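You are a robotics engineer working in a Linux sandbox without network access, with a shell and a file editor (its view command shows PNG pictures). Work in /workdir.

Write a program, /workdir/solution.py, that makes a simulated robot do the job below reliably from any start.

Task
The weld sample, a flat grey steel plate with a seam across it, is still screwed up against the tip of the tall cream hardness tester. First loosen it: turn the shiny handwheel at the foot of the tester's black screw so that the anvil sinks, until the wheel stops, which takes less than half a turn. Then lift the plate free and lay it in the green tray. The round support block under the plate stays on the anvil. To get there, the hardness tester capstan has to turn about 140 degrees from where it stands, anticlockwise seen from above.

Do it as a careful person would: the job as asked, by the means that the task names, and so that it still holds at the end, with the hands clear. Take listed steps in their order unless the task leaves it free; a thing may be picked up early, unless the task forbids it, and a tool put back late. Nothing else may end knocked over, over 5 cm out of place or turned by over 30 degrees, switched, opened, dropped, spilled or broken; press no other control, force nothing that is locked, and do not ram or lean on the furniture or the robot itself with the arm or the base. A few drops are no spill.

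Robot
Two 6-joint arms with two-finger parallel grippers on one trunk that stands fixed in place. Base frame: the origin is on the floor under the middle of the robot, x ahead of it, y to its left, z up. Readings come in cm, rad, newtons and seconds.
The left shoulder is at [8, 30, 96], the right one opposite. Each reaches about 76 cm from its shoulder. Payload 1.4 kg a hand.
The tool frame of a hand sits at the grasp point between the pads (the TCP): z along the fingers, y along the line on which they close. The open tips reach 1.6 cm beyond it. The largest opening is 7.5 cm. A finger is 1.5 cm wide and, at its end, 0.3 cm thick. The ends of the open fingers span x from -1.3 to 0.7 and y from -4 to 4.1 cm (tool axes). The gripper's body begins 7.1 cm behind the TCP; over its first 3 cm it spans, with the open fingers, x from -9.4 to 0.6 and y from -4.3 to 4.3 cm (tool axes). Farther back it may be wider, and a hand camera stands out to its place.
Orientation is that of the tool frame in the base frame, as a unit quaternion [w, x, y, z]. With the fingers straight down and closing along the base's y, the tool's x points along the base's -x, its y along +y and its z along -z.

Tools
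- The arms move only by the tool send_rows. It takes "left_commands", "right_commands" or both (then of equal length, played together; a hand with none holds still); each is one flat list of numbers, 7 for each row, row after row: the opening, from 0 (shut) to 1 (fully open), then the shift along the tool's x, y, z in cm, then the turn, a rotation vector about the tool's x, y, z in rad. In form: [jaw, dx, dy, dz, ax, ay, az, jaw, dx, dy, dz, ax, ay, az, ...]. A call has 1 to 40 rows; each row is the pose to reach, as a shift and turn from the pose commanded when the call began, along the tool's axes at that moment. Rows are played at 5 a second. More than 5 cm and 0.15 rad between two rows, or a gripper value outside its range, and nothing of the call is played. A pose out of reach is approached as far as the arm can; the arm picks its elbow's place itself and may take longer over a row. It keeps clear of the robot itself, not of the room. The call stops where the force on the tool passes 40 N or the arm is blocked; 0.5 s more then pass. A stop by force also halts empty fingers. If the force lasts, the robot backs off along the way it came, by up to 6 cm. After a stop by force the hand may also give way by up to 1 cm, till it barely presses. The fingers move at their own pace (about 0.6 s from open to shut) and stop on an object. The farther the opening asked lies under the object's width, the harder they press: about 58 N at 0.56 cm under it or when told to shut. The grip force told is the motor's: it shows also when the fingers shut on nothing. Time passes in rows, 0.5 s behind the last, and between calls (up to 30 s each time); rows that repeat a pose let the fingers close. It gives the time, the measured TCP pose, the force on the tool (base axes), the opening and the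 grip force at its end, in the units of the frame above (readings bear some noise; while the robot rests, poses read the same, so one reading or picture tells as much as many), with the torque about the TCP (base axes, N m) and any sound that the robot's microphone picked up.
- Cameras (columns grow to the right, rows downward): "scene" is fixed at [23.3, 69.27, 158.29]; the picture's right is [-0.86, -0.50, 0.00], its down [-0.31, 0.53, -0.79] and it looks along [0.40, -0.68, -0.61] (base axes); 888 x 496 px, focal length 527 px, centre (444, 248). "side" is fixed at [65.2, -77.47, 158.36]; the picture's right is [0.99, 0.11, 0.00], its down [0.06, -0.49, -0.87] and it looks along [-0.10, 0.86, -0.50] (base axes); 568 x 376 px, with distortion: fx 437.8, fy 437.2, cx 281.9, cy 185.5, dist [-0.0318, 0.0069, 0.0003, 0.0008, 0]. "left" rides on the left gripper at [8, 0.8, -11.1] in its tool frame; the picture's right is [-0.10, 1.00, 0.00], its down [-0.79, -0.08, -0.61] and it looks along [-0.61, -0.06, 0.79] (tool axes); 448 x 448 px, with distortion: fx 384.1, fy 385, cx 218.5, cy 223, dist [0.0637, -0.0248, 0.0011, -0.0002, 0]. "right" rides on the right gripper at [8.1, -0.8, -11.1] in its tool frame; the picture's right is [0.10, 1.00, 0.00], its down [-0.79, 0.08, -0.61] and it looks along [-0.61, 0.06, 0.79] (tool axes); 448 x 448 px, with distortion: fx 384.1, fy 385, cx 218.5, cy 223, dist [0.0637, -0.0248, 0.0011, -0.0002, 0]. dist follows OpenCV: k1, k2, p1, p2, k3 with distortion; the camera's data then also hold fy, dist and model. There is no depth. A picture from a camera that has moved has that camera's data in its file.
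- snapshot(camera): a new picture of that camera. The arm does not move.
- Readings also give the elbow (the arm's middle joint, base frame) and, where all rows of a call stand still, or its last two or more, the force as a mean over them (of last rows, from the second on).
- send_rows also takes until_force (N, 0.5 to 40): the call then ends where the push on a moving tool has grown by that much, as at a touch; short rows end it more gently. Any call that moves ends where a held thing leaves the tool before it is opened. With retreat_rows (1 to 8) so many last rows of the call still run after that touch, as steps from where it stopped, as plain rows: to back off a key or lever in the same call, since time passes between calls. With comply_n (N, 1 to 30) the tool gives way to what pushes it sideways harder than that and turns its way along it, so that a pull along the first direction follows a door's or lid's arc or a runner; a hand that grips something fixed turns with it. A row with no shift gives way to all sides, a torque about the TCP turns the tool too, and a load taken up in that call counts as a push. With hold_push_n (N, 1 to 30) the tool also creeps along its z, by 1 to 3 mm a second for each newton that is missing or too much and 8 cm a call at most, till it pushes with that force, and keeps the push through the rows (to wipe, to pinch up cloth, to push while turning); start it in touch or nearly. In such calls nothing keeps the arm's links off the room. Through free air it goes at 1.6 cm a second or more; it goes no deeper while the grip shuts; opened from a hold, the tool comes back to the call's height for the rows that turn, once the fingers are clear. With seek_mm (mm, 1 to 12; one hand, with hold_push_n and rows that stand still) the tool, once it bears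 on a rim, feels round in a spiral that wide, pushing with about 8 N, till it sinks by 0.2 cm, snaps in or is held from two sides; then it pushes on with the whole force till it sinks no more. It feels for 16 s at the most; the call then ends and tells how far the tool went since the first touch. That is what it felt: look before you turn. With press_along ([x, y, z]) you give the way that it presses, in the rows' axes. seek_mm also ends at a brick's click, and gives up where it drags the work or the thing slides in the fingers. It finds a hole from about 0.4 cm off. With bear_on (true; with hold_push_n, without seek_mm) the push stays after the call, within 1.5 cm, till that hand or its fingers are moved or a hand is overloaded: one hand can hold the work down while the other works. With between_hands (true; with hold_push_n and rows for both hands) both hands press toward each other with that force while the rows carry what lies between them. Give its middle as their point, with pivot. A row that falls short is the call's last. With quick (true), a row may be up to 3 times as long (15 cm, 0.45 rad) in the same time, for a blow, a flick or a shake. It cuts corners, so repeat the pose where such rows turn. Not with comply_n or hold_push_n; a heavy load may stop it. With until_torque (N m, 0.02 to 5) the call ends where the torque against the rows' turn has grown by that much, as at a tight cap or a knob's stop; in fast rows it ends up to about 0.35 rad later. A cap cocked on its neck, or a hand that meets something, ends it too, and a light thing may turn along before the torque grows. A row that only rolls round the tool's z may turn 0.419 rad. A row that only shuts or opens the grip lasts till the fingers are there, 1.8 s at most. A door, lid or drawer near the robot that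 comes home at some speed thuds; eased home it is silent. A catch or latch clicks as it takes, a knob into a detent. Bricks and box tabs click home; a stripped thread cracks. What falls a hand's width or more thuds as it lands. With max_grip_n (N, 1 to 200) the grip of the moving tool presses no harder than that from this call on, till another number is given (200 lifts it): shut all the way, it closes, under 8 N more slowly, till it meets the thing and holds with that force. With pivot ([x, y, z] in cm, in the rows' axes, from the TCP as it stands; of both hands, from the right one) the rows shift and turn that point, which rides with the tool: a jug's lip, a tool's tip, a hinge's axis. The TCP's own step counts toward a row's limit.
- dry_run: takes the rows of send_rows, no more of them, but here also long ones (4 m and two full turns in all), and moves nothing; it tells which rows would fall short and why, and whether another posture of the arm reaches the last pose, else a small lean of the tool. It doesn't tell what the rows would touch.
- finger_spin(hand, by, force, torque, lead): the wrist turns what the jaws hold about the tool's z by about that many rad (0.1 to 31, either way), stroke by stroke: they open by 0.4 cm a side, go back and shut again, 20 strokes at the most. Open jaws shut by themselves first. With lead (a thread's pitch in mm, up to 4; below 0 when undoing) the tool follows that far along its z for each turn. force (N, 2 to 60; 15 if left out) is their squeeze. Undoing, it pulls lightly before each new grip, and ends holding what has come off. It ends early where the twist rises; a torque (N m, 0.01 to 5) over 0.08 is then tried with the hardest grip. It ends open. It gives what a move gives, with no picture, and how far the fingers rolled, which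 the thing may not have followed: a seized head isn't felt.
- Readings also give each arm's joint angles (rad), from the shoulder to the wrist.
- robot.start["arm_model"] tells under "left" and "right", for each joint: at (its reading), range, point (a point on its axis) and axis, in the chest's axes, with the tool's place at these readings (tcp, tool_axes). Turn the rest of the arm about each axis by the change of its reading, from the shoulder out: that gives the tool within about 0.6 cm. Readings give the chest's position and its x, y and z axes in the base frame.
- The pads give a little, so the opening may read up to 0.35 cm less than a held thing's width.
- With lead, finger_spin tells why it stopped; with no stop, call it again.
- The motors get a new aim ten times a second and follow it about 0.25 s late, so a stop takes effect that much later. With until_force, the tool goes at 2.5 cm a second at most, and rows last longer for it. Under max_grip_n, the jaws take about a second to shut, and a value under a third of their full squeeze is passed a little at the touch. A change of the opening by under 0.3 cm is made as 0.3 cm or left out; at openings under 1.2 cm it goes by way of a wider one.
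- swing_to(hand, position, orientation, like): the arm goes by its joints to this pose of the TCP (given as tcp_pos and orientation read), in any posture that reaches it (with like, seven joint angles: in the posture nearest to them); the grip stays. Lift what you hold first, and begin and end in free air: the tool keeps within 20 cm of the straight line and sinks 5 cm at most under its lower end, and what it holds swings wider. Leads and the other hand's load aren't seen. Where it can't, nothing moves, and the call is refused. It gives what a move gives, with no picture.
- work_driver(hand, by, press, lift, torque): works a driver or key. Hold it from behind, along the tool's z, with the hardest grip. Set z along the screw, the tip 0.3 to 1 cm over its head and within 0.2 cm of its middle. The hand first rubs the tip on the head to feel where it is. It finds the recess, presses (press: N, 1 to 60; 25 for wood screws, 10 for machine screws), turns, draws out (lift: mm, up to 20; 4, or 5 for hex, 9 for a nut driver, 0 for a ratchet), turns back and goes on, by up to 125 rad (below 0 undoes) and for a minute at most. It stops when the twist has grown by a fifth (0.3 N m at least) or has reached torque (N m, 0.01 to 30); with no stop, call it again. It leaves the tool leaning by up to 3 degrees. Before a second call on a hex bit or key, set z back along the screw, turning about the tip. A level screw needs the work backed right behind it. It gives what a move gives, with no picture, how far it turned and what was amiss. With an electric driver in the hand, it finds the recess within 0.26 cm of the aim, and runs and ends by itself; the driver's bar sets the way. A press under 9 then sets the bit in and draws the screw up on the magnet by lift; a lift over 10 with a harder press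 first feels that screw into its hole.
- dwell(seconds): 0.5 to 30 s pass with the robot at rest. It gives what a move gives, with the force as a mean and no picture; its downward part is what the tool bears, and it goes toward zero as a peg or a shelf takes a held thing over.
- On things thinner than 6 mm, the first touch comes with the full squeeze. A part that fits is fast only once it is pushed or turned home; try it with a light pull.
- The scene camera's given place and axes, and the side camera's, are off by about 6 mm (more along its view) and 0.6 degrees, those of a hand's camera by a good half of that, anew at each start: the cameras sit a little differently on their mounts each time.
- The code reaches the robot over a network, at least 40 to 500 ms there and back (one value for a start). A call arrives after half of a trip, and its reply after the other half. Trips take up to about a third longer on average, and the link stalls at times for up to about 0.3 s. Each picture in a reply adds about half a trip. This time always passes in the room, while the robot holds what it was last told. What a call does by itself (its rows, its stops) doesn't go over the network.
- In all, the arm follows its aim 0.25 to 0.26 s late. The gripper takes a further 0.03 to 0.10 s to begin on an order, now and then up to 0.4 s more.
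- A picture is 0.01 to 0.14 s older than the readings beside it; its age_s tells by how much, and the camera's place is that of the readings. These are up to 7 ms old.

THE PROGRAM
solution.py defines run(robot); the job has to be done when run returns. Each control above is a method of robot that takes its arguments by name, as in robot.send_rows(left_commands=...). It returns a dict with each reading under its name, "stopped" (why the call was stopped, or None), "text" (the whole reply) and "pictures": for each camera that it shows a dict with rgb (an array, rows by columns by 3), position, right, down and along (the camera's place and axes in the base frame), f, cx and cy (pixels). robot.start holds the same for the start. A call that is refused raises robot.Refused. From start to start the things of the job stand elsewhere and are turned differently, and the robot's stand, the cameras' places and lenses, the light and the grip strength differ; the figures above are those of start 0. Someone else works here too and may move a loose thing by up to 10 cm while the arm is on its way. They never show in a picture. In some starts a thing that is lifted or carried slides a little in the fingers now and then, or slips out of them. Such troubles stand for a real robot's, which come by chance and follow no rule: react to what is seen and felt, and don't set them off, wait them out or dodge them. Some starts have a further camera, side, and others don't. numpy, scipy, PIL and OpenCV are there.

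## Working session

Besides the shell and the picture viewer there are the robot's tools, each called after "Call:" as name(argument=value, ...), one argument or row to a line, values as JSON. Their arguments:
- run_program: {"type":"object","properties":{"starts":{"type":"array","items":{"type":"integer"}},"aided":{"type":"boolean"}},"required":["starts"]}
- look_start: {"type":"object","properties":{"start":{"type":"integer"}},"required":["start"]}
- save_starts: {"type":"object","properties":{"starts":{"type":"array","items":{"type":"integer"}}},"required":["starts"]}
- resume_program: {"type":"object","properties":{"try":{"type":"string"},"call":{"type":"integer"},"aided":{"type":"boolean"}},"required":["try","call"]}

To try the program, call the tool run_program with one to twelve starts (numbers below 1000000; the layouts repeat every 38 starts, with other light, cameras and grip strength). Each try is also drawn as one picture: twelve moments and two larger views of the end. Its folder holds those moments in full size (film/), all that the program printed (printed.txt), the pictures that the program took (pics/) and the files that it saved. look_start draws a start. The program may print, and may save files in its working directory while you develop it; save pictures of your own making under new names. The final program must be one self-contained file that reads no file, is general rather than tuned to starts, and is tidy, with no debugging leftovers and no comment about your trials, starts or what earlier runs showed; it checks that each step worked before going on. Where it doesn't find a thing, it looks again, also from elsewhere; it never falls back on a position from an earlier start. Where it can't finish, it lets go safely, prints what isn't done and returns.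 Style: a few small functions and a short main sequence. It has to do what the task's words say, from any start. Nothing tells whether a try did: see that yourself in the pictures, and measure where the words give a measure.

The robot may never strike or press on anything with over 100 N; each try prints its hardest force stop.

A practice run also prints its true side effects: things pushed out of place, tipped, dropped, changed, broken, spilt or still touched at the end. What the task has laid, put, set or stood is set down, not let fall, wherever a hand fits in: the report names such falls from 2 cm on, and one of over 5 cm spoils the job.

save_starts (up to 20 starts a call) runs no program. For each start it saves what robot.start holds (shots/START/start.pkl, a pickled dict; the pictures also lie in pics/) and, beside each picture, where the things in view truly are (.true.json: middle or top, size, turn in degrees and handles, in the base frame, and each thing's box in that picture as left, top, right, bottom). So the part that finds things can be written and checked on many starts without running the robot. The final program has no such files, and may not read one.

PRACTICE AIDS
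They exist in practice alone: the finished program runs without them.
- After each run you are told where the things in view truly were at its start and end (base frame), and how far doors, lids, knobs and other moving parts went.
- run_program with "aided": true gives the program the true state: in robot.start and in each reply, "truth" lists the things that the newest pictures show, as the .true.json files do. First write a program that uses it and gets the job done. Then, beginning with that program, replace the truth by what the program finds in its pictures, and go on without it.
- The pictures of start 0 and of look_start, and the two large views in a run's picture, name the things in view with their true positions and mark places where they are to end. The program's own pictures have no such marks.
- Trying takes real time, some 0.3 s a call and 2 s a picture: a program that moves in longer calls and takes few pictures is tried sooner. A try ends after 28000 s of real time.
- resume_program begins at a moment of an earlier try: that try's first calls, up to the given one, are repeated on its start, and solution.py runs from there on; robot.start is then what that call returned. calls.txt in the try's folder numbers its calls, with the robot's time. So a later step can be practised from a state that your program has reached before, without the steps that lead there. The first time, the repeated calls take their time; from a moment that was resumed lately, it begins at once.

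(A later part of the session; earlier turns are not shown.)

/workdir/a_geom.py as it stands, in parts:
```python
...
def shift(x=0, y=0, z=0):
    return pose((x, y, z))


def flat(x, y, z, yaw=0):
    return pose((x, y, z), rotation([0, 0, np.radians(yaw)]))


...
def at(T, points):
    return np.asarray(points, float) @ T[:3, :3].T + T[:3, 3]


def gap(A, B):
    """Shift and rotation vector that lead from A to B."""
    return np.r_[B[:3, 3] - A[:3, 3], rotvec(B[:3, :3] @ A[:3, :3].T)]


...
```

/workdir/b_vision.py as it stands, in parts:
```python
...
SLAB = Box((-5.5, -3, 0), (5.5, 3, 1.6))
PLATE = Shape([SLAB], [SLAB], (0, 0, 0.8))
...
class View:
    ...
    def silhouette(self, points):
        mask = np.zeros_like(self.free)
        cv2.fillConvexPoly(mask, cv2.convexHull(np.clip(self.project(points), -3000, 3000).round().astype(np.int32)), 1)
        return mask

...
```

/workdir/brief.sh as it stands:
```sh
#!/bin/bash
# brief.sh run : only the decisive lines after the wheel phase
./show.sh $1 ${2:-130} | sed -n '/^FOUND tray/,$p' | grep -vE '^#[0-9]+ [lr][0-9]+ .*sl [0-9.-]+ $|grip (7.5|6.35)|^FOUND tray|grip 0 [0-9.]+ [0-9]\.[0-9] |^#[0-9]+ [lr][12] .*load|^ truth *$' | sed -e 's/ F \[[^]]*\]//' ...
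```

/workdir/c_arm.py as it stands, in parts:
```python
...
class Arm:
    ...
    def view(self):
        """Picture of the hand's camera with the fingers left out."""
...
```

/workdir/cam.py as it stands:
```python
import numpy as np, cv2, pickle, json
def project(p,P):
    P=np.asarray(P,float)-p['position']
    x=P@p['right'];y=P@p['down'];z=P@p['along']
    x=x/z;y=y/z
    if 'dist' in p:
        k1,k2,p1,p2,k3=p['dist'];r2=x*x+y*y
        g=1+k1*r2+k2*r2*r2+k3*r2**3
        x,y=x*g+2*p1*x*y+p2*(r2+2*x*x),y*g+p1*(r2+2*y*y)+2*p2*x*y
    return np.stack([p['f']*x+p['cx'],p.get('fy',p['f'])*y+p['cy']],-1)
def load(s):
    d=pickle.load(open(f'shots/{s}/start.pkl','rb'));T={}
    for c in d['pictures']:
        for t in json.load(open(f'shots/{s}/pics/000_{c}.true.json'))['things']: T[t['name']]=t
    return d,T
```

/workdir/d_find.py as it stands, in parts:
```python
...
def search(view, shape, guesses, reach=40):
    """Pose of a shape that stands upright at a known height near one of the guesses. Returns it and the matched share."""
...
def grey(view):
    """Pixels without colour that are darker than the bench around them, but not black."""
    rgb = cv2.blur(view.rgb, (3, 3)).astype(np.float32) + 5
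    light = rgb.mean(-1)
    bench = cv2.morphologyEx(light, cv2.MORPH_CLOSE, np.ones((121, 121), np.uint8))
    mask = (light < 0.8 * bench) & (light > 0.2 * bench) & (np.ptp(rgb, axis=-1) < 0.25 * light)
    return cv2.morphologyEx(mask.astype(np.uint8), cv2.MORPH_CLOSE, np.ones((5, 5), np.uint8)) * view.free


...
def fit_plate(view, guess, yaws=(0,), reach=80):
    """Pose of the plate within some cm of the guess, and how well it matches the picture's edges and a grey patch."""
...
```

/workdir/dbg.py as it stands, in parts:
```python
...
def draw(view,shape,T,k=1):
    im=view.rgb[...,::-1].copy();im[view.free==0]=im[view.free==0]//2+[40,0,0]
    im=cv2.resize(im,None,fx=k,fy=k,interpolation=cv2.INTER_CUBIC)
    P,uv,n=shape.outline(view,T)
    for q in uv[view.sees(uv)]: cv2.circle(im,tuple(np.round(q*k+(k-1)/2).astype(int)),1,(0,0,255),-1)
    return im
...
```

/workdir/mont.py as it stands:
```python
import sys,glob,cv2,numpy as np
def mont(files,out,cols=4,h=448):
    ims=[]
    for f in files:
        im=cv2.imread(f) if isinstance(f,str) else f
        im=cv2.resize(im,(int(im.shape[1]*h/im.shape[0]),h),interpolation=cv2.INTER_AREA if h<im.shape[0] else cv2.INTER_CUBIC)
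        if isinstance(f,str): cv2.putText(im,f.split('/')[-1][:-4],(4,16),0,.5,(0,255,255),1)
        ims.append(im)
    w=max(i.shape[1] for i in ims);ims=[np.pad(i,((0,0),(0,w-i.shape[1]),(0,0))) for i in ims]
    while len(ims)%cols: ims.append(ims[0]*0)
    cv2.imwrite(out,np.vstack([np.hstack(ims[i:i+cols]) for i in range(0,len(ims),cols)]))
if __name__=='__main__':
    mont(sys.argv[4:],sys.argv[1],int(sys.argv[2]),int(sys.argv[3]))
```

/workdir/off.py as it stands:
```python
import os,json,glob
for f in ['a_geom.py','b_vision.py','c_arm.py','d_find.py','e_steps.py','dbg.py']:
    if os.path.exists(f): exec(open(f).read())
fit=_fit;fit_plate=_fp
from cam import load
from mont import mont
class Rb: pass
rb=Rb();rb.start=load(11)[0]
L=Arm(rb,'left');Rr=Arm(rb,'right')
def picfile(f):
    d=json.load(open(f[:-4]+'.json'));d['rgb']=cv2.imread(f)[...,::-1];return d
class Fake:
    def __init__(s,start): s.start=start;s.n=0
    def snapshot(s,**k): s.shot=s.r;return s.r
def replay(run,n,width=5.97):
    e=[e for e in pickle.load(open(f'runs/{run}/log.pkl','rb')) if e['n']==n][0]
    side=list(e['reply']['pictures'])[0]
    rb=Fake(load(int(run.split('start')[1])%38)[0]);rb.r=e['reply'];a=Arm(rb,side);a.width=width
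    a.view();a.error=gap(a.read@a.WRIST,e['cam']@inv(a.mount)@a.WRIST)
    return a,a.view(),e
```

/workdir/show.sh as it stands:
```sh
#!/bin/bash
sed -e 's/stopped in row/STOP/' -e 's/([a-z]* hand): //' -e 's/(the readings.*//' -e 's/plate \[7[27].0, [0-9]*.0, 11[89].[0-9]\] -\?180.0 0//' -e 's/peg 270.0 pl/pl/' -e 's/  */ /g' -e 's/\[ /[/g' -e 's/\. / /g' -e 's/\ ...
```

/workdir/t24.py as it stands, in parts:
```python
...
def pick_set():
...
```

Call:
run_program(
  starts=[0,76,50,55],
  aided=true,
)

```text
start 0: the program ran to its end; ended at 216 s after 124 calls; force stops 0; side effects: none; picture: runs/027_start0/film.png
truly, at the start (base frame, cm): hardness tester capstan middle [79.1, 20.1, 100.2], turned to 140.4 degrees (shut 0.0, open 1260.0); weld sample middle [77.0, 20.0, 119.2], turned -180.0 degrees; tested tray inside top [59.8, -6.0, 86.4], turned -23.0 degrees; spring plunger middle [65.8, -33.0, 87.8], turned -90.0 degrees; yellow plunger pin middle [65.8, -33.0, 90.4], slid to -0.0 (shut 0.0, open 1.8); spring plunger middle [65.8, -26.0, 87.8], turned -90.0 degrees; red plunger pin middle [65.8, -26.0, 90.4], slid to -0.0 (shut 0.0, open 1.8); spring plunger middle [65.8, -19.0, 87.8], turned -90.0 degrees; blue plunger pin middle [65.8, -19.0, 90.4], slid to -0.0 (shut 0.0, open 1.8); tested tray middle [59.8, -6.0, 89.0], turned -23.0 degrees; rubber test block middle [61.2, -57.0, 87.2], turned -90.0 degrees; rubber test block middle [61.2, -64.5, 87.2], turned -90.0 degrees; hardness tester anvil middle [79.2, 20.0, 108.3], slid to 0.39 (shut 0.0, open 3.5)
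truly, at the end (base frame, cm): hardness tester capstan middle [79.2, 19.9, 100.2], turned to -0.0 degrees (shut 0.0, open 1260.0); weld sample middle [60.4, -6.2, 87.2], turned 161.0 degrees; tested tray inside top [59.9, -6.3, 86.4], turned -23.0 degrees; yellow plunger pin middle [65.8, -33.0, 90.4], slid to -0.0 (shut 0.0, open 1.8); spring plunger middle [65.8, -33.0, 87.8], turned -90.0 degrees; red plunger pin middle [65.8, -26.0, 90.4], slid to -0.0 (shut 0.0, open 1.8); spring plunger middle [65.8, -26.0, 87.8], turned -90.0 degrees; rubber test block middle [61.2, -57.0, 87.2], turned -90.0 degrees; blue plunger pin middle [65.8, -19.0, 90.4], slid to -0.0 (shut 0.0, open 1.8); spring plunger middle [65.8, -19.0, 87.8], turned -90.0 degrees; rubber test block middle [61.2, -64.5, 87.2], turned -90.0 degrees; tested tray middle [59.9, -6.3, 89.0], turned -23.0 degrees
truly, parts that move: hardness tester capstan turns from 0 (shut) to 1260 (open) degrees: 140.4 at the start, -0 to 140.4 on the way, -0 at the end; yellow plunger pin slides from 0 (shut) to 18 (open) mm: -0 at the start, -0 to -0 on the way, -0 at the end; red plunger pin slides from 0 (shut) to 18 (open) mm: -0 at the start, -0 to -0 on the way, -0 at the end; blue plunger pin slides from 0 (shut) to 18 (open) mm: -0 at the start, -0 to -0 on the way, -0 at the end; hardness tester anvil slides from 0 (shut) to 35 (open) mm: 3.9 at the start, 0 to 3.9 on the way, -0 at the end; hardness tester indenter slides from 0 (shut) to 6 (open) mm: -0 at the start, -0 to -0 on the way, -0 at the end; hardness tester power button slides from 0 (shut) to 3 (open) mm: -0 at the start, -0 to -0 on the way, -0 at the end; hardness tester start button slides from 0 (shut) to 3 (open) mm: -0 at the start,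 -0 to -0 on the way, -0 at the end

start 76: the program ran to its end; ended at 175 s after 85 calls; force stops 0; side effects: none; picture: runs/027_start76/film.png
truly, at the start (base frame, cm): hardness tester capstan middle [79.1, 20.1, 100.2], turned to 140.4 degrees (shut 0.0, open 1260.0); weld sample middle [77.0, 20.0, 119.2], turned -180.0 degrees; tested tray inside top [59.8, -6.0, 86.4], turned -23.0 degrees; spring plunger middle [65.8, -33.0, 87.8], turned -90.0 degrees; yellow plunger pin middle [65.8, -33.0, 90.4], slid to -0.0 (shut 0.0, open 1.8); spring plunger middle [65.8, -26.0, 87.8], turned -90.0 degrees; red plunger pin middle [65.8, -26.0, 90.4], slid to -0.0 (shut 0.0, open 1.8); spring plunger middle [65.8, -19.0, 87.8], turned -90.0 degrees; blue plunger pin middle [65.8, -19.0, 90.4], slid to -0.0 (shut 0.0, open 1.8); tested tray middle [59.8, -6.0, 89.0], turned -23.0 degrees; rubber test block middle [61.2, -64.5, 87.2], turned -90.0 degrees
truly, at the end (base frame, cm): hardness tester capstan middle [79.2, 19.9, 100.2], turned to -0.0 degrees (shut 0.0, open 1260.0); weld sample middle [60.0, -6.3, 87.2], turned 158.0 degrees; tested tray inside top [59.6, -6.3, 86.4], turned -22.0 degrees; yellow plunger pin middle [65.8, -33.0, 90.4], slid to -0.0 (shut 0.0, open 1.8); spring plunger middle [65.8, -33.0, 87.8], turned -90.0 degrees; red plunger pin middle [65.8, -26.0, 90.4], slid to -0.0 (shut 0.0, open 1.8); spring plunger middle [65.8, -26.0, 87.8], turned -90.0 degrees; rubber test block middle [61.2, -57.0, 87.2], turned -90.0 degrees; blue plunger pin middle [65.8, -19.0, 90.4], slid to -0.0 (shut 0.0, open 1.8); spring plunger middle [65.8, -19.0, 87.8], turned -90.0 degrees; tested tray middle [59.6, -6.3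, 89.0], turned -22.0 degrees; rubber test block middle [61.2, -64.5, 87.2], turned -90.0 degrees
truly, parts that move: hardness tester capstan turns from 0 (shut) to 1260 (open) degrees: 140.4 at the start, -0 to 140.4 on the way, -0 at the end; yellow plunger pin slides from 0 (shut) to 18 (open) mm: -0 at the start, -0 to -0 on the way, -0 at the end; red plunger pin slides from 0 (shut) to 18 (open) mm: -0 at the start, -0 to -0 on the way, -0 at the end; blue plunger pin slides from 0 (shut) to 18 (open) mm: -0 at the start, -0 to -0 on the way, -0 at the end; hardness tester anvil slides from 0 (shut) to 35 (open) mm: 3.9 at the start, -0 to 3.9 on the way, -0 at the end; hardness tester power button slides from 0 (shut) to 3 (open) mm: -0 at the start, -0 to -0 on the way, -0 at the end; hardness tester indenter slides from 0 (shut) to 6 (open) mm: -0 at the start, -0 to -0 on the way, -0 at the end; hardness tester start button slides from 0 (shut) to 3 (open) mm: -0 at the start, -0 to -0 on the way, -0 at the end

start 50: the program ran to its end; ended at 381 s after 185 calls; force stops 0; side effects: none; picture: runs/027_start50/film.png
truly, at the start (base frame, cm): hardness tester capstan middle [79.1, 20.1, 100.2], turned to 140.4 degrees (shut 0.0, open 1260.0); weld sample middle [77.0, 20.0, 119.2], turned -180.0 degrees; tested tray inside top [61.9, -14.8, 86.4], turned 179.0 degrees; spring plunger middle [61.2, -31.6, 87.8], turned -90.0 degrees; red plunger pin middle [61.2, -31.6, 90.4], slid to -0.0 (shut 0.0, open 1.8); spring plunger middle [61.2, -24.6, 87.8], turned -90.0 degrees; blue plunger pin middle [61.2, -24.6, 90.4], slid to -0.0 (shut 0.0, open 1.8); spring plunger middle [61.2, -38.6, 87.8], turned -90.0 degrees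; yellow plunger pin middle [61.2, -38.6, 90.4], slid to -0.0 (shut 0.0, open 1.8); tested tray middle [61.9, -14.8, 89.0], turned 179.0 degrees; rubber test block middle [61.2, -57.0, 87.2], turned -90.0 degrees; hardness test block middle [69.7, -5.6, 87.5], turned -90.0 degrees; rubber test block middle [61.2, -64.5, 87.2], turned -90.0 degrees
truly, at the end (base frame, cm): hardness tester capstan middle [79.2, 19.9, 100.2], turned to -0.0 degrees (shut 0.0, open 1260.0); weld sample middle [53.1, 0.5, 86.8], turned 161.0 degrees; tested tray inside top [61.9, -14.8, 86.4], turned 179.0 degrees; yellow plunger pin middle [61.2, -38.6, 90.4], slid to -0.0 (shut 0.0, open 1.8); red plunger pin middle [61.2, -31.6, 90.4], slid to -0.0 (shut 0.0, open 1.8); spring plunger middle [61.2, -38.6, 87.8], turned -90.0 degrees; spring plunger middle [61.2, -31.6, 87.8], turned -90.0 degrees; blue plunger pin middle [61.2, -24.6, 90.4], slid to -0.0 (shut 0.0, open 1.8); spring plunger middle [61.2, -24.6, 87.8], turned -90.0 degrees; rubber test block middle [61.2, -57.0, 87.2], turned -90.0 degrees; tested tray middle [61.9, -14.8, 89.0], turned 179.0 degrees; rubber test block middle [61.2, -64.5, 87.2], turned -90.0 degrees
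truly, parts that move: hardness tester capstan turns from 0 (shut) to 1260 (open) degrees: 140.4 at the start, -0 to 140.4 on the way, -0 at the end; red plunger pin slides from 0 (shut) to 18 (open) mm: -0 at the start, -0 to -0 on the way, -0 at the end; blue plunger pin slides from 0 (shut) to 18 (open) mm: -0 at the start, -0 to -0 on the way, -0 at the end; yellow plunger pin slides from 0 (shut) to 18 (open) mm: -0 at the start, -0 to -0 on the way, -0 at the end; hardness tester power button slides from 0 (shut) to 3 (open) mm: -0 at the start, -0 to -0 on the way, -0 at the end; hardness tester anvil slides from 0 (shut) to 35 (open) mm: 3.9 at the start, -0 to 3.9 on the way, -0 at the end; hardness tester indenter slides from 0 (shut) to 6 (open) mm: -0 at the start, -0 to -0 on the way, -0 at the end; hardness tester start button slides from 0 (shut) to 3 (open) mm: -0 at the start, -0 to -0 on the way, -0 at the end

start 55: the program ran to its end; ended at 144 s after 88 calls; force stops 1, the hardest at 40 N; side effects: none; picture: runs/027_start55/film.png
truly, at the start (base frame, cm): hardness tester capstan middle [79.1, 20.1, 100.2], turned to 140.4 degrees (shut 0.0, open 1260.0); weld sample middle [77.0, 20.0, 119.2], turned -180.0 degrees; tested tray inside top [61.9, -23.4, 86.4], turned 179.0 degrees; spring plunger middle [61.2, -33.2, 87.8], turned -90.0 degrees; blue plunger pin middle [61.2, -33.2, 90.4], slid to -0.0 (shut 0.0, open 1.8); tested tray middle [61.9, -23.4, 89.0], turned 179.0 degrees; spring plunger middle [61.2, -40.2, 87.8], turned -90.0 degrees; red plunger pin middle [61.2, -40.2, 90.4], slid to -0.0 (shut 0.0, open 1.8); spring plunger middle [61.2, -47.2, 87.8], turned -90.0 degrees; yellow plunger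 pin middle [61.2, -47.2, 90.4], slid to -0.0 (shut 0.0, open 1.8); hardness test block middle [69.7, -14.2, 87.5], turned -90.0 degrees; rubber test block middle [61.2, -57.0, 87.2], turned -90.0 degrees; rubber test block middle [61.2, -64.5, 87.2], turned -90.0 degrees; hardness test block middle [78.2, -14.2, 87.5], turned -90.0 degrees
truly, at the end (base frame, cm): hardness tester capstan middle [79.2, 19.9, 100.2], turned to -0.0 degrees (shut 0.0, open 1260.0); weld sample middle [62.6, -24.0, 87.2], turned -179.0 degrees; tested tray inside top [62.0, -23.8, 86.4], turned -179.0 degrees; blue plunger pin middle [61.2, -33.2, 90.4], slid to -0.0 (shut 0.0, open 1.8); red plunger pin middle [61.2, -40.2, 90.4], slid to -0.0 (shut 0.0, open 1.8); spring plunger middle [61.2, -33.2, 87.8], turned -90.0 degrees; spring plunger middle [61.2, -40.2, 87.8], turned -90.0 degrees; yellow plunger pin middle [61.2, -47.2, 90.4], slid to -0.0 (shut 0.0, open 1.8); spring plunger middle [61.2, -47.2, 87.8], turned -90.0 degrees; tested tray middle [62.0, -23.8, 89.0], turned -179.0 degrees; rubber test block middle [61.2, -57.0, 87.2], turned -90.0 degrees; rubber test block middle [61.2, -64.5, 87.2], turned -90.0 degrees; hardness test block middle [69.7, -14.2, 87.5], turned -90.0 degrees
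truly, parts that move: hardness tester capstan turns from 0 (shut) to 1260 (open) degrees: 140.4 at the start, -0 to 140.4 on the way, -0 at the end; blue plunger pin slides from 0 (shut) to 18 (open) mm: -0 at the start, -0 to -0 on the way, -0 at the end; red plunger pin slides from 0 (shut) to 18 (open) mm: -0 at the start, -0 to -0 on the way, -0 at the end; yellow plunger pin slides from 0 (shut) to 18 (open) mm: -0 at the start, -0 to -0 on the way, -0 at the end; hardness tester anvil slides from 0 (shut) to 35 (open) mm: 3.9 at the start, -0 to 3.9 on the way, -0 at the end; hardness tester power button slides from 0 (shut) to 3 (open) mm: -0 at the start, -0 to -0 on the way, -0 at the end; hardness tester start button slides from 0 (shut) to 3 (open) mm: -0 at the start, -0 to -0 on the way, -0 at the end; hardness tester indenter slides from 0 (shut) to 6 (open) mm: -0 at the start, -0 to -0 on the way, -0 at the end
```

```bash
cd /workdir && for s in 0 76 50 55; do grep -o "~[^#]*" runs/027_start$s/printed.txt | tr -d '\n' | sed 's/  */ /g' | cut -c1-260; echo; done; ./brief.sh 027_start50 150 | grep -v "^ ~"
```

```text
~ -1 4~ 2 3 ~ -1 1 ~ 1 2 ~ 0 0 ~ 0 1 ~ 2 0 ~ -2 1 ~ 2 0 ~ 0 -1~ -1 4 ~ 1 -8 ~ -1 5

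~ -1 6 ~ 3 3~ -1 4 ~ 3 3 ~ -2 2 ~ 1 2 ~ 0 1 ~ 1 0 ~ 0 0 ~ 1 2 ~ 0 2~ -2 4 ~ 1 -2

~ 1 5~ 1 6 ~ 1 3 ~ 0 0 ~ 2 1 ~ -1 1 ~ 3 1 ~ -2 0 ~ 2 0 ~ 0 1 ~ 0 -12 ~ -2 -3 ~ 2 9 ~ -2 -1

~ 0 4~ 2 2 ~ -1 2 ~ 2 1 ~ -2 1 ~ 2 1 ~ -2 1 ~ 2 0 ~ -1 1 ~ 1 0 ~ 1 2 ~ -1 -1

PLAN 5 right 50 [56.1 3.1] 0
#36 fit 0.57 [-1.7 1.8 1 ] [1.6 -1.6 5.1]
#55 l31 [54.5 2.4 95.5] [2 -17 -9] e [0.7 -0.6 9.1] lag 9.3 w 5.58 sl 1.60 load -8.5
#56 l31 [53.3 2.3 96 ] [2 -14 -10] e [0.9 -0.8 9.6] lag 9.8 w 5.54 sl 1.66 load -8.9
 truth plate [53.1, 0.2, 91.9] 151.0 68
PLAN 3 right 50 [56.2 2.2] -1
#65 fit 0.51 [-3 -0.9 0.7] [0 -1.4 -16.7]
#67 fit 0.40 [1.5 0.4 -0.4] [-0.8 -1.2 -0.7]
 spot plate 76 0.66 [54.9 1.5] -19
FOUND plate [54.9 1.5] -19 truth plate [53.1, 0.5, 86.8] 161.0 0
PLAN 7 right 45 [54.9 1.5] -19
#82 fit 0.75 [-1.1 -0.1 0.5] [-1.2 -2.1 0.7]
#85 fit 0.47 [-0 -0.1 0 ] [-0 -0 -0.3]
 spot plate 94 0.65 [54.8 1.4] -19
FOUND plate [54.8 1.4] -19 truth plate [53.1, 0.5, 86.8] 161.0 0
PLAN 5 right 45 [54.8 1.4] -19
#101 fit 0.68 [-0.9 -0.1 0.6] [-1.1 -2.3 0.4]
#103 fit 0.45 [0.1 -0.3 -0.1] [-0.3 0.1 -0.4]
 spot plate 112 0.66 [54.7 1.3] -17
FOUND plate [54.7 1.3] -17 truth plate [53.1, 0.5, 86.8] 161.0 0
PLAN 4 right 45 [54.7 1.3] -17
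#119 fit 0.69 [-0.8 0 0.5] [-1.2 -2.2 -1.5]
#122 fit 0.45 [-0.2 -0.1 0.1] [-0.2 0 -0.1]
 spot plate 131 0.74 [54.9 1.4] -18
FOUND plate [54.9 1.4] -18 truth plate [53.1, 0.5, 86.8] 161.0 0
PLAN 4 right 45 [54.9 1.4] -18
#138 fit 0.68 [-1 -0 0.5] [-1.1 -2.3 -0.9]
#140 fit 0.45 [0 -0.3 -0.1] [-0.3 0.1 -0.3]
 spot plate 149 0.64 [54.9 1.5] -19
FOUND plate [54.9 1.5] -19 truth plate [53.1, 0.5, 86.8] 161.0 0
PLAN 5 right 45 [54.9 1.5] -19
#156 fit 0.66 [-0.9 -0.3 0.6] [-1.2 -2.2 0.3]
#158 fit 0.44 [-0.1 -0.1 -0.1] [-0.2 0.1 -0.3]
 spot plate 167 0.62 [54.9 1.5] -19
FOUND plate [54.9 1.5] -19 truth plate [53.1, 0.5, 86.8] 161.0 0
PLAN 6 right 45 [54.9 1.5] -19
#175 fit 0.76 [-0.9 -0.3 0.6] [-1.1 -2.2 0.1]
#179 fit 0.43 [-0.1 0.2 0 ] [-0.3 0 -0 ]
Not done: the plate is not in the tray
 truth plate [53.1, 0.5, 86.8] 161.0 0
 
```

```bash
cd /workdir && ./show.sh 027_start50 170 | sed -n '/#55 l31/,/#65 fit/p' | cut -c1-170; cat t28.py; cat > t36.py <<'E'
exec(open('off.py').read())
import sys
ims=[]
for n in map(int,sys.argv[2:]):
    a,v,e=replay(sys.argv[1],n,7.5);T=e['T']
    T2,share=fit(v,PLATE,[T]);patch=grey(v);inside=v.silhouette(at(T2,SLAB.corners))&v.free
    spilt = np.count_nonzero(cv2.dilate(inside, np.ones((21, 21), np.uint8)) & patch > inside)
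    print(n,'share %.2f'%share,'cover %.2f'%(np.count_nonzero(inside&patch)/np.count_nonzero(inside)),'spilt %.2f'%(spilt/np.count_nonzero(inside)))
    ims.append(np.vstack([draw(v,PLATE,T2),np.dstack([patch*200]*3)]))
cv2.imwrite('m.png',np.hstack(ims))
E
python t36.py 027_start50 65 82 85 103
```

```text
#55 l31 [54.5 2.4 95.5] [2 -17 -9] e [0.7 -0.6 9.1] lag 9.3 F [-5 4 12] w 5.58 sl 1.60 load -8.5
#56 l31 [53.3 2.3 96 ] [2 -14 -10] e [0.9 -0.8 9.6] lag 9.8 F [-4 3 13] w 5.54 sl 1.66 load -8.9
 truth plate [53.1, 0.2, 91.9] 151.0 68 tray [61.9, -14.8] 179.0
#58 grip 7.5 7.46 0.2 
#59 l16 [45.3 2.8 101.2] [-0 -2 -1] e [-0 0.1 0.2] lag 0.5 F [4 -3 -2] w 7.46 sl 1.88 
#60 l15 [33.4 36.4 103.3] [23 85 23] e [0.1 0.4 0.4] lag 0.4 F [-4 -1 -3] w 7.46 sl 1.20 
FOUND tray [61.6 -14 ] -2 truth plate [53.1, 0.5, 86.8] 161.0 0 tray [61.9, -14.8] 179.0
PLAN 3 right 50 [56.2 2.2] -1
#62 r17 [46.2 2.6 102.4] [-1 51 0] e [0.1 0.2 -0.2] lag 0.2 F [1 0 0] w 7.49 sl 0.53 
#63 r4 [49.5 2 94.3] [-1 51 -0] e [0.2 -0.3 -0.5] lag 0.5 F [2 3 3] w 7.49 sl 0.81 
#65 fit 0.51 [-3 -0.9 0.7] [0 -1.4 -16.7]
__name__='x'
exec(open('t24.py').read())
if sys.argv[1]=='spot':
    t0=time.time();S=plate_set();R=[]
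    for name,v,t in S:
        T,s=spot_plate(v);R.append((norm(T[:2,3]-t['centre'][:2])<5,round(s,2),name[4:]))
    print('true',sorted(r[1] for r in R if r[0]));print('false',sorted(r[1] for r in R if not r[0]));print((time.time()-t0)/len(S))
else:
    ref=pickle.load(open('ref.pkl','rb'));t0=time.time();S=pick_set();out=[]
    for name,v,e in S:
        T,s=fit_plate(v,e['guesses'][0]);d=gap(ref[name][0],T);out.append(s)
        if s<0.6 or norm(d[:3])>0.4: print(name,'%.2f'%s,'ref %.2f'%ref[name][1],d[:3],np.degrees(d[3:]))
    print(np.percentile(out,[10,50,90])*100,(time.time()-t0)/len(S))
65 share 0.76 cover 0.84 spilt 0.05
82 share 0.84 cover 0.91 spilt 0.02
85 share 0.85 cover 0.57 spilt 0.08
103 share 0.83 cover 0.55 spilt 0.04
```

View /workdir/m.png

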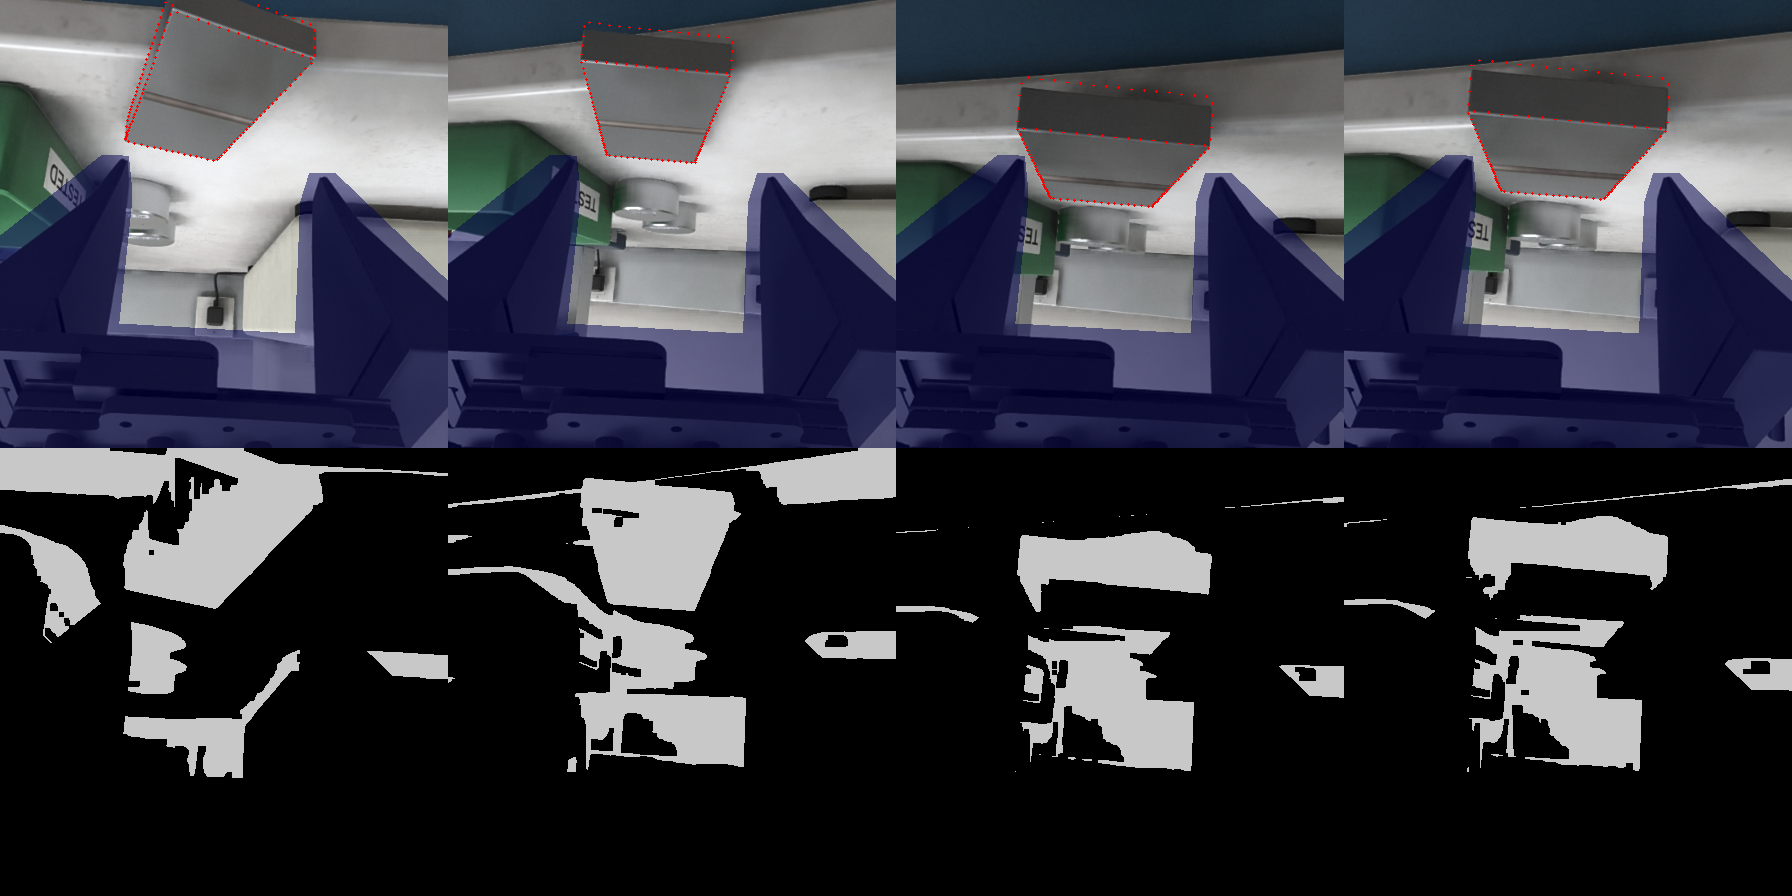

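```bash
cd /workdir && cat t24.py ds.py | head -70
```

```text
exec(open('ds.py').read())
import time,sys
def pick_set():
    out=[]
    for f in sorted(glob.glob('runs/01[2-9]*/log.pkl')+glob.glob('runs/02*/log.pkl')):
        run=f[5:-8];seen=set()
        for e in pickle.load(open(f,'rb')):
            if e['parts']!=1 or len(e['guesses'])!=1 or e['n'] in seen: continue
            seen.add(e['n'])
            side=list(e['reply']['pictures'])[0];v=View(e['reply']['pictures'][side]);v.T=e['cam'];v.free=np.unpackbits(e['free']).reshape(448,448)
            out.append((run+'#%d'%e['n'],v,e))
    return out
def iou(view,T,patch):
    inside=view.silhouette(at(T,SLAB.corners))*view.free
    near=cv2.dilate(inside,np.ones((41,41),np.uint8))
    return np.count_nonzero(inside&patch)/(np.count_nonzero(inside|(patch&near))+1)
if __name__=='__main__':
    ims=[];t0=time.time();S=pick_set();rows=[]
    for name,v,e in S:
        G=e['guesses'][0];patch=grey(v)
        O=best_oblong(v,patch*v.silhouette(at(G,Box((-14,-12,0),(14,12,1.6)).corners)))
        if O[:3,0]@G[:3,0]<0: O=O@flat(0,0,0,180)
        T,s=fit(v,PLATE,[O@flat(0,0,0,y) for y in (0,-12,12)],20)
        T0,s0=fit(v,PLATE,[G])
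        d=gap(T0,T);i0,i1=iou(v,T0,patch),iou(v,T,patch);rows.append((s0,s,i0,i1))
        if s0<0.72 or s<0.72 or norm(d[:3])>0.5 or i1<0.85:
            print(name,'%.2f/%.2f > %.2f/%.2f'%(s0,i0,s,i1),d[:3],np.degrees(d[3:]),gap(G,T)[:3])
            im=draw(v,PLATE,T);im[patch>0,1]+=30;cv2.putText(im,name[4:],(2,440),0,.7,(0,255,255),2);ims.append(im)
    print(len(S),(time.time()-t0)/len(S))
    ims=[cv2.resize(i,(260,260),interpolation=cv2.INTER_AREA) for i in ims];ims+=[ims[0]*0]*(-len(ims)%7)
    cv2.imwrite('m.png',np.vstack([np.hstack(ims[i:i+7]) for i in range(0,len(ims),7)]))
exec(open('off.py').read())
import re
def plate_set():
    out=[]
    for f in sorted(glob.glob('runs/0[2-9]*/log.pkl')):
        for e in pickle.load(open(f,'rb')):
            if e['parts']!=0: continue
            side=list(e['reply']['pictures'])[0];v=View(e['reply']['pictures'][side]);v.T=e['cam'];v.free=np.unpackbits(e['free']).reshape(448,448)
            t=truth(e['reply'],'weld sample');out.append((f[5:-8]+'#%d'%e['n'],v,t))
    return out
def fixed_set():
    """fixed-camera pictures of the plate on the bench"""
    out=[]
    for run,names,t in [('019_start2',['083_scene','084_side'],(56.3,-2.3,179)),('019_start2',['122_scene','123_side','138_scene'],(56.8,-1.3,175))]:
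        for n in names: out.append((run+n,View(picfile(f'runs/{run}/pics/{n}.png')),dict(centre=[*t[:2],86.8],yaw=t[2])))
    for run,t in [('020_start5',(62.1,2.5,-171)),('020_start9',(62.1,-5.9,175))]:
        f=sorted(glob.glob(f'runs/{run}/pics/*scene.png'))[-1];out.append((run+'end',View(picfile(f)),dict(centre=[*t[:2],86.8],yaw=t[2])))
    return out
```

```bash
cd /workdir && cat > t37.py <<'E'
__name__='x'
exec(open('t24.py').read())
from multiprocessing import Pool
cv2.setNumThreads(1)
S=pick_set()
def greyk(view,k):
    rgb = cv2.blur(view.rgb, (3, 3)).astype(np.float32) + 5
    light = rgb.mean(-1)
    bench = cv2.morphologyEx(light, cv2.MORPH_CLOSE, np.ones((k, k), np.uint8))
    mask = (light < 0.8 * bench) & (light > 0.2 * bench) & (np.ptp(rgb, axis=-1) < 0.25 * light)
    return cv2.morphologyEx(mask.astype(np.uint8), cv2.MORPH_CLOSE, np.ones((5, 5), np.uint8)) * view.free
def job(i):
    name,v,e=S[i];P=[greyk(v,k) for k in (121,181,261)];out=[]
    for x,y in product((0,3,-3),repeat=2):
        T,sh=fit(v,PLATE,[e['guesses'][0]@flat(x,y,0)]);inside=v.silhouette(at(T,SLAB.corners))&v.free
        n=np.count_nonzero(inside)+1;d=cv2.dilate(inside,np.ones((21,21),np.uint8))
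        out.append((T,sh,[(np.count_nonzero(inside&p)/n,np.count_nonzero(d&p>inside)/n) for p in P]))
    return name,out
import multiprocessing as mp
import types;m=types.ModuleType('x');m.job=job;sys.modules['x']=m
with Pool(2) as p: R=p.map(job,range(len(S)))
pickle.dump(R,open('fit3.pkl','wb'));print(len(R))
E
time python t37.py
```

```text
198
real	3m50.981s
user	6m26.576s
sys	1m5.299s
```

```bash
cd /workdir && cat > t38.py <<'E'
exec(open('off.py').read())
R=pickle.load(open('fit3.pkl','rb'))
# reference = best by share*cover(261)
def score(t,k,p): c,s=t[2][k];return t[1]*(c/(1+.4*s))**p
for k in range(3):
  for p in 1,.5:
    good,bad=[],[]
    for name,out in R:
        ref=max(out,key=lambda t:t[1]*np.mean([c/(1+.4*s) for c,s in t[2]]))[0]
        ok=lambda T:norm(gap(ref@shift(z=.8),T@shift(z=.8))[:3])<1
        good.append((round(max(score(t,k,p) for t in out if ok(t[0])),2),name[4:]))
        w=[score(t,k,p) for t in out if not ok(t[0])]
        if w: bad.append((round(max(w),2),name[4:]))
    print(k,p,'good',' '.join('%.2f %s'%(a,b.replace('start','')) for a,b in sorted(good)[:9]));print('     bad',' '.join('%.2f %s'%(a,b.replace('start','')) for a,b in sorted(bad)[::-1][:9]))
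E
python t38.py
```

```text
0 1 good 0.12 16#59 0.14 0#58 0.28 2#79 0.31 44#56 0.39 2#59 0.40 50#67 0.41 48#88 0.42 0#76 0.43 3#56
     bad 0.72 16#130 0.71 9#131 0.69 9#103 0.68 51#44 0.68 49#85 0.68 17#52 0.68 13#62 0.68 10#59 0.67 51#57
0 0.5 good 0.19 16#59 0.21 0#58 0.37 2#79 0.42 2#59 0.43 48#88 0.45 0#76 0.45 3#56 0.53 5#57 0.54 44#56
     bad 0.75 49#85 0.74 9#131 0.74 16#130 0.71 9#103 0.71 16#106 0.70 17#52 0.70 13#62 0.70 0#69 0.70 0#67
1 1 good 0.14 16#59 0.17 0#58 0.34 2#79 0.38 2#59 0.42 0#76 0.42 3#56 0.42 48#88 0.50 5#57 0.53 48#51
     bad 0.75 9#131 0.74 16#130 0.72 13#94 0.70 9#73 0.68 9#103 0.68 51#44 0.68 49#85 0.67 51#57 0.67 47#58
1 0.5 good 0.21 16#59 0.24 0#58 0.41 2#79 0.42 2#59 0.43 48#88 0.44 3#56 0.45 0#76 0.53 5#57 0.54 48#51
     bad 0.76 9#131 0.75 49#85 0.75 16#130 0.74 13#94 0.71 9#73 0.70 9#103 0.70 3#86 0.70 16#106 0.70 0#69
2 1 good 0.15 16#59 0.22 0#58 0.33 2#79 0.38 2#59 0.40 48#88 0.41 3#56 0.42 0#76 0.50 5#57 0.52 48#51
     bad 0.74 9#131 0.73 16#130 0.72 13#94 0.69 9#73 0.68 9#103 0.68 49#85 0.67 47#58 0.66 10#59 0.65 51#44
2 0.5 good 0.21 16#59 0.27 0#58 0.40 2#79 0.42 2#59 0.43 48#88 0.44 3#56 0.45 0#76 0.53 5#57 0.54 48#51
     bad 0.76 9#131 0.75 49#85 0.75 16#130 0.73 13#94 0.71 9#73 0.71 16#106 0.70 9#103 0.70 3#86 0.70 0#69
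```

```bash
cd /workdir && cat > t39.py <<'E'
exec(open('off.py').read())
R=pickle.load(open('fit3.pkl','rb'))
def score(t,k,p): c,s=t[2][k];return t[1]*(c/(1+.4*s))**p
for k,p,stop in (0,1,.72),(1,1,.72),(2,1,.72),(1,1,.78),(2,1,.78):
    wrong,low,n=[],[],0
    for name,out in R:
        ref=max(out,key=lambda t:t[1]*np.mean([c/(1+.4*s) for c,s in t[2]]))[0]
        tr=[]
        for t in out:
            tr.append((t[0],score(t,k,p)));n+=1
            if tr[-1][1]>stop: break
        T,s=max(tr,key=lambda t:t[1]);d=gap(ref@shift(z=.8),T@shift(z=.8))
        name=name[1:].replace('start','')
        if s<0.56: low.append('%.2f %s'%(s,name))
        elif norm(d[:3])>.7: wrong.append(f'%.2f {name} {d[:3]}'%s)
    print(k,p,stop,n/len(R),'\n low',*sorted(low),'\n wrong',*wrong)
E
python t39.py
```

```text
0 1 0.72 2.6666666666666665 
 low 0.12 22_16#59 0.14 23_0#58 0.28 20_2#79 0.31 23_44#56 0.39 19_2#59 0.40 27_50#67 0.41 26_48#88 0.42 27_0#76 0.43 19_3#56 0.43 27_50#179 0.44 27_50#158 0.45 27_50#103 0.45 27_50#122 0.45 27_50#140 0.47 27_50#85 0.51 20_5#57 0.51 27_50#65 0.53 24_48#51 0.55 17_51#64 0.55 22_14#102 
 wrong
1 1 0.72 2.2777777777777777 
 low 0.14 22_16#59 0.17 23_0#58 0.34 20_2#79 0.38 19_2#59 0.42 19_3#56 0.42 26_48#88 0.42 27_0#76 0.50 20_5#57 0.53 24_48#51 
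 wrong
2 1 0.72 2.2373737373737375 
 low 0.15 22_16#59 0.22 23_0#58 0.33 20_2#79 0.38 19_2#59 0.40 26_48#88 0.41 19_3#56 0.42 27_0#76 0.50 20_5#57 0.52 24_48#51 0.56 17_39#68 
 wrong
1 1 0.78 3.787878787878788 
 low 0.14 22_16#59 0.17 23_0#58 0.34 20_2#79 0.38 19_2#59 0.42 19_3#56 0.42 26_48#88 0.42 27_0#76 0.50 20_5#57 0.53 24_48#51 
 wrong
2 1 0.78 4.262626262626263 
 low 0.15 22_16#59 0.22 23_0#58 0.33 20_2#79 0.38 19_2#59 0.40 26_48#88 0.41 19_3#56 0.42 27_0#76 0.50 20_5#57 0.52 24_48#51 0.56 17_39#68 
 wrong
```

```bash
cd /workdir && sed -i 's/np.ones((121, 121), np.uint8)/np.ones((181, 181), np.uint8)/' d_find.py && cat > t40.py <<'E'
__name__='x'
exec(open('t24.py').read())
want='22_16#59 23_0#58 20_2#79 19_2#59 19_3#56 26_48#88 27_0#76 20_5#57 24_48#51 17_39#68'.split();ims=[]
for name,v,e in pick_set():
    nm=name[1:].replace('start','')
    if nm in want:
        T,s=fit_plate(v,e['guesses'][0]);print(nm,'%.2f'%s,gap(e['guesses'][0],T)[:3])
        im=draw(v,PLATE,T);cv2.putText(im,nm+' %.2f'%s,(2,440),0,.9,(0,255,255),2);ims.append(cv2.resize(im,(320,320),interpolation=cv2.INTER_AREA))
cv2.imwrite('m.png',np.vstack([np.hstack(ims[:5]),np.hstack(ims[5:])]))
E
python t40.py; sed -i "s#glob.glob('runs/0\[2-9\]\*/log.pkl')#glob.glob('runs/02[0-46-9]*/log.pkl')+glob.glob('runs/0[3-9]*/log.pkl')#" ds.py; sed -i "s/R.append((norm(T\[:2,3\]-t\['centre'\]\[:2\])<5/R.append((t is not None and norm(T[:2,3]-t['centre'][:2])<5/" t28.py; timeout 560 python t28.py spot
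```

```text
17_39#68 0.57 [-1.1  4.8  0.6]
19_2#59 0.38 [3.8 4.3 1.2]
19_3#56 0.42 [0.7 4.7 0.4]
20_2#79 0.34 [2.9 2.9 3.4]
20_5#57 0.50 [ 4.  -5.4  0.6]
22_16#59 0.14 [-3.5 -2.8 -1.2]
23_0#58 0.17 [-1.8  3.  -1.2]
24_48#51 0.53 [3.6 6.  0.8]
26_48#88 0.42 [ 2.9 -4.2  0.6]
27_0#76 0.42 [ 1.4 -4.9  0.3]
Still running in the background as job /tmp/bash_jobs.1000/83e451dc95d8 (pid 7706).
```

```bash
cd /workdir && python - <<'E'
import glob,re
for f in sorted(glob.glob('runs/019*/printed.txt')+glob.glob('runs/02[0-9]*/printed.txt')):
    L=open(f).read().split('\n')
    try: i=next(k for k,l in enumerate(L) if ' grip 0 ' in l)
    except StopIteration: continue
    j=next(k for k in range(i,len(L)) if 'grip 7.5' in L[k])
    c=lambda l:re.sub(r'\s+',' ',l).replace('[ ','[').replace('. ',' ')
    mv=[l for l in L[i+1:j] if l.startswith('#')]
    t=re.search(r'plate \[([^\]]*)\] (\S+) (\d+)',L[j-1])
    dx=re.search(r'#\d+ l(\d+)',[l for l in L[:i] if re.search(r'#\d+ l\d',l)][-1]).group(1)
    if not mv: continue
    s=c(mv[-1])
    print(f[6:-12].replace('start',''),'n',dx,'F',L[i].split()[4],len(mv),re.search(r'\] (\[[^\]]*\] e \[[^\]]*\])',s).group(1),re.search(r' w \S+',s).group(0),'LOST' if 'left the' in s else '',t and (t.group(1),t.group(3)))
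E
```

```text
19_0 n 8 F 58.1 1 [0 8 0.] e [0.8 0 1.7]  w 5.98  ('57.6, 26.9, 88.5', '18')
19_2 n 8 F 58.1 1 [0 -3 -1.] e [0.1 -0.3 1.3]  w 5.97  ('52.9, -7.1, 87.4', '7')
19_3 n 8 F 52.1 1 [15 0 -2.] e [0.2 -0.4 1.4]  w 5.98  ('51.5, 4.5, 87.8', '11')
19_39 n 7 F 50.5 1 [1 -2 -0.] e [-0.1 -0.3 0.9]  w 5.98  ('53.2, -5.9, 86.8', '0')
19_50 n 6 F 60.1 1 [2 -18 -10.] e [0.4 3 24.7]  w 0.0 LOST ('59.3, 7.3, 86.8', '0')
19_51 n 8 F 53.6 1 [-1 -3 -2.] e [0.1 -0.2 1.2]  w 5.98  ('56.0, -3.0, 87.6', '8')
20_10 n 8 F 58.5 1 [15 0 -2.] e [0.1 -0.1 1.5]  w 5.97  ('51.2, 6.3, 87.2', '4')
20_11 n 8 F 51.3 1 [-0 4 -1.] e [-0 -0.3 0.7]  w 5.97  ('51.4, 0.7, 87.9', '12')
20_2 n 7 F 57.7 1 [0 -4 -1.] e [-0 -0.2 0.8]  w 5.98  ('52.8, -9.0, 87.4', '7')
20_5 n 8 F 60.1 1 [16 -0 -2.] e [0.5 -0.2 1.3]  w 5.97  ('56.6, 6.3, 87.7', '9')
20_6 n 7 F 55.7 1 [0 -4 -0.] e [0.3 -0.2 0.6]  w 5.98  ('52.5, -9.5, 87.4', '6')
20_7 n 7 F 52.0 1 [0 -2 -0.] e [-0 -0.4 0.7]  w 5.96  ('52.5, -5.3, 86.8', '0')
20_8 n 8 F 52.3 1 [-0 3 -2.] e [0.1 -0.3 1.5]  w 5.97  ('50.8, 0.9, 87.6', '8')
20_9 n 8 F 57.3 1 [-0 -5 -1.] e [0 -0.3 1 ]  w 5.98  ('56.6, -8.6, 86.8', '0')
21_12 n 7 F 59.8 1 [0 -6 -1.] e [0.2 -0.2 1.4]  w 5.98  ('58.5, 1.9, 87.5', '7')
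21_13 n 8 F 53.7 1 [14 -5 -2.] e [0.2 -0.2 1.1]  w 5.91  ('56.4, -4.7, 86.8', '0')
21_14 n 6 F 54.2 1 [1 -5 -0.] e [0.1 -0.3 0.7]  w 5.86  ('60.2, 3.4, 86.8', '1')
21_15 n 6 F 52.7 1 [0 -6 -1.] e [0.2 -0.1 1.5]  w 5.98  ('58.4, -3.9, 87.4', '6')
21_5 n 8 F 60.2 1 [15 1 -1.] e [0.1 -0.1 0.9]  w 5.97  ('56.3, 4.5, 87.8', '11')
21_9 n 8 F 57.6 1 [0 -5 -1.] e [0.1 -0.4 1 ]  w 5.98  ('56.6, -8.6, 87.2', '4')
22_0 n 8 F 57.3 1 [0 7 -1.] e [0.7 -0 2.1]  w 5.98  ('57.6, 20.9, 88.5', '18')
22_14 n 6 F 54.2 1 [3 -27 -6.] e [-0.1 13.4 38.1]  w 0.0 LOST ('61.4, 18.8, 86.8', '0')
22_16 n 6 F 57.3 1 [1 -0 -1.] e [0.4 -0.3 1.6]  w 5.97  ('53.7, 0.5, 87.8', '10')
22_17 n 6 F 58.5 1 [-1 -6 -1.] e [0.1 -0.2 1.5]  w 5.97  ('59.1, -2.2, 87.3', '5')
22_18 n 6 F 50.7 1 [2 -6 -1.] e [0.3 0 1.3]  w 5.97  ('54.8, -3.2, 87.4', '6')
22_19 n 6 F 56.0 1 [1 -3 -1.] e [0.2 -0.3 1.3]  w 5.98  ('53.5, -2.8, 87.6', '8')
22_3 n 8 F 51.9 1 [15 0 -1.] e [0.2 -0.4 1.4]  w 5.98  ('51.4, 4.4, 87.7', '9')
22_4 n 7 F 56.0 1 [0 -3 -1.] e [0.2 -0.4 1.5]  w 5.98  ('53.0, -3.5, 87.1', '3')
23_0 n 8 F 58.0 1 [0 7 -1.] e [0.7 -0.1 2 ]  w 5.97  ('57.5, 23.2, 88.6', '19')
23_38 n 8 F 58.0 1 [-1 9 0.] e [0.2 0.1 0.9]  w 5.97  ('56.9, 27.2, 87.4', '6')
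23_40 n 8 F 58.4 1 [0 -2 -1.] e [0.2 -0.3 1.1]  w 5.96  ('52.0, -6.7, 87.6', '8')
23_41 n 8 F 52.1 1 [0 -1 -2.] e [0.3 -0.4 1.5]  w 5.98  ('52.2, 2.6, 87.7', '9')
23_42 n 8 F 56.0 1 [1 -0 -2.] e [0.3 -0.4 1.8]  w 5.97  ('54.2, 2.8, 87.9', '11')
23_44 n 7 F 56.0 1 [-1 -3 -1.] e [0.1 -0.3 1.5]  w 5.96  ('52.1, -6.9, 87.5', '7')
23_45 n 7 F 52.1 1 [0 -2 -0.] e [-0 -0.4 0.6]  w 5.97  ('52.8, -3.2, 86.8', '0')
23_46 n 8 F 51.8 1 [-0 4 -1.] e [-0.1 -0.2 0.9]  w 5.96  ('50.5, 2.6, 86.8', '1')
24_0 n 8 F 58.2 1 [1 7 -1.] e [0.6 -0.1 2.1]  w 5.97  ('57.5, 21.0, 88.6', '19')
24_39 n 7 F 49.7 1 [1 -3 -1.] e [0.3 -0.5 1.2]  w 5.98  ('53.5, -6.2, 86.8', '0')
24_43 n 8 F 60.4 1 [15 1 -1.] e [0.2 -0.2 0.9]  w 5.98  ('56.9, 7.7, 87.8', '11')
24_47 n 7 F 57.2 1 [-0 -5 -1.] e [0 -0.4 0.8]  w 5.98  ('57.2, -4.3, 87.2', '5')
24_48 n 8 F 59.0 1 [1 2 -2.] e [0.7 -0.3 1.9]  w 5.97  ('52.4, 3.9, 88.0', '12')
24_49 n 8 F 51.1 1 [-0 4 -1.] e [-0 -0.3 1.1]  w 5.98  ('51.1, 0.5, 87.8', '11')
26_40 n 8 F 58.3 1 [0 -5 -1.] e [0.1 -0.4 1.1]  w 5.96  ('53.5, -9.0, 87.4', '6')
26_48 n 8 F 59.5 1 [14 -2 -2.] e [0.3 -0.1 1.4]  w 5.97  ('52.2, 2.2, 87.6', '7')
26_52 n 6 F 53.9 1 [12 -5 -1.] e [0.1 -0.2 1 ]  w 5.99  ('58.3, 1.2, 86.8', '0')
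27_0 n 4 F 1 1 [-1 4 -1.] e [0.7 -0.2 2 ]  w 5.97  ('56.9, 21.1, 88.1', '14')
27_50 n 9 F 1 3 [2 -14 -10.] e [0.9 -0.8 9.6]  w 5.54  ('53.1, 0.2, 91.9', '68')
27_55 n 9 F -1 1 [-1 -5 -0.] e [-0.1 -0.4 0.6]  w 5.98  ('58.4, 0.3, 86.8', '0')
27_76 n 4 F 1 1 [-0 9 -0.] e [0.5 0 1.3]  w 5.97  ('58.4, 26.9, 88.1', '13')
```

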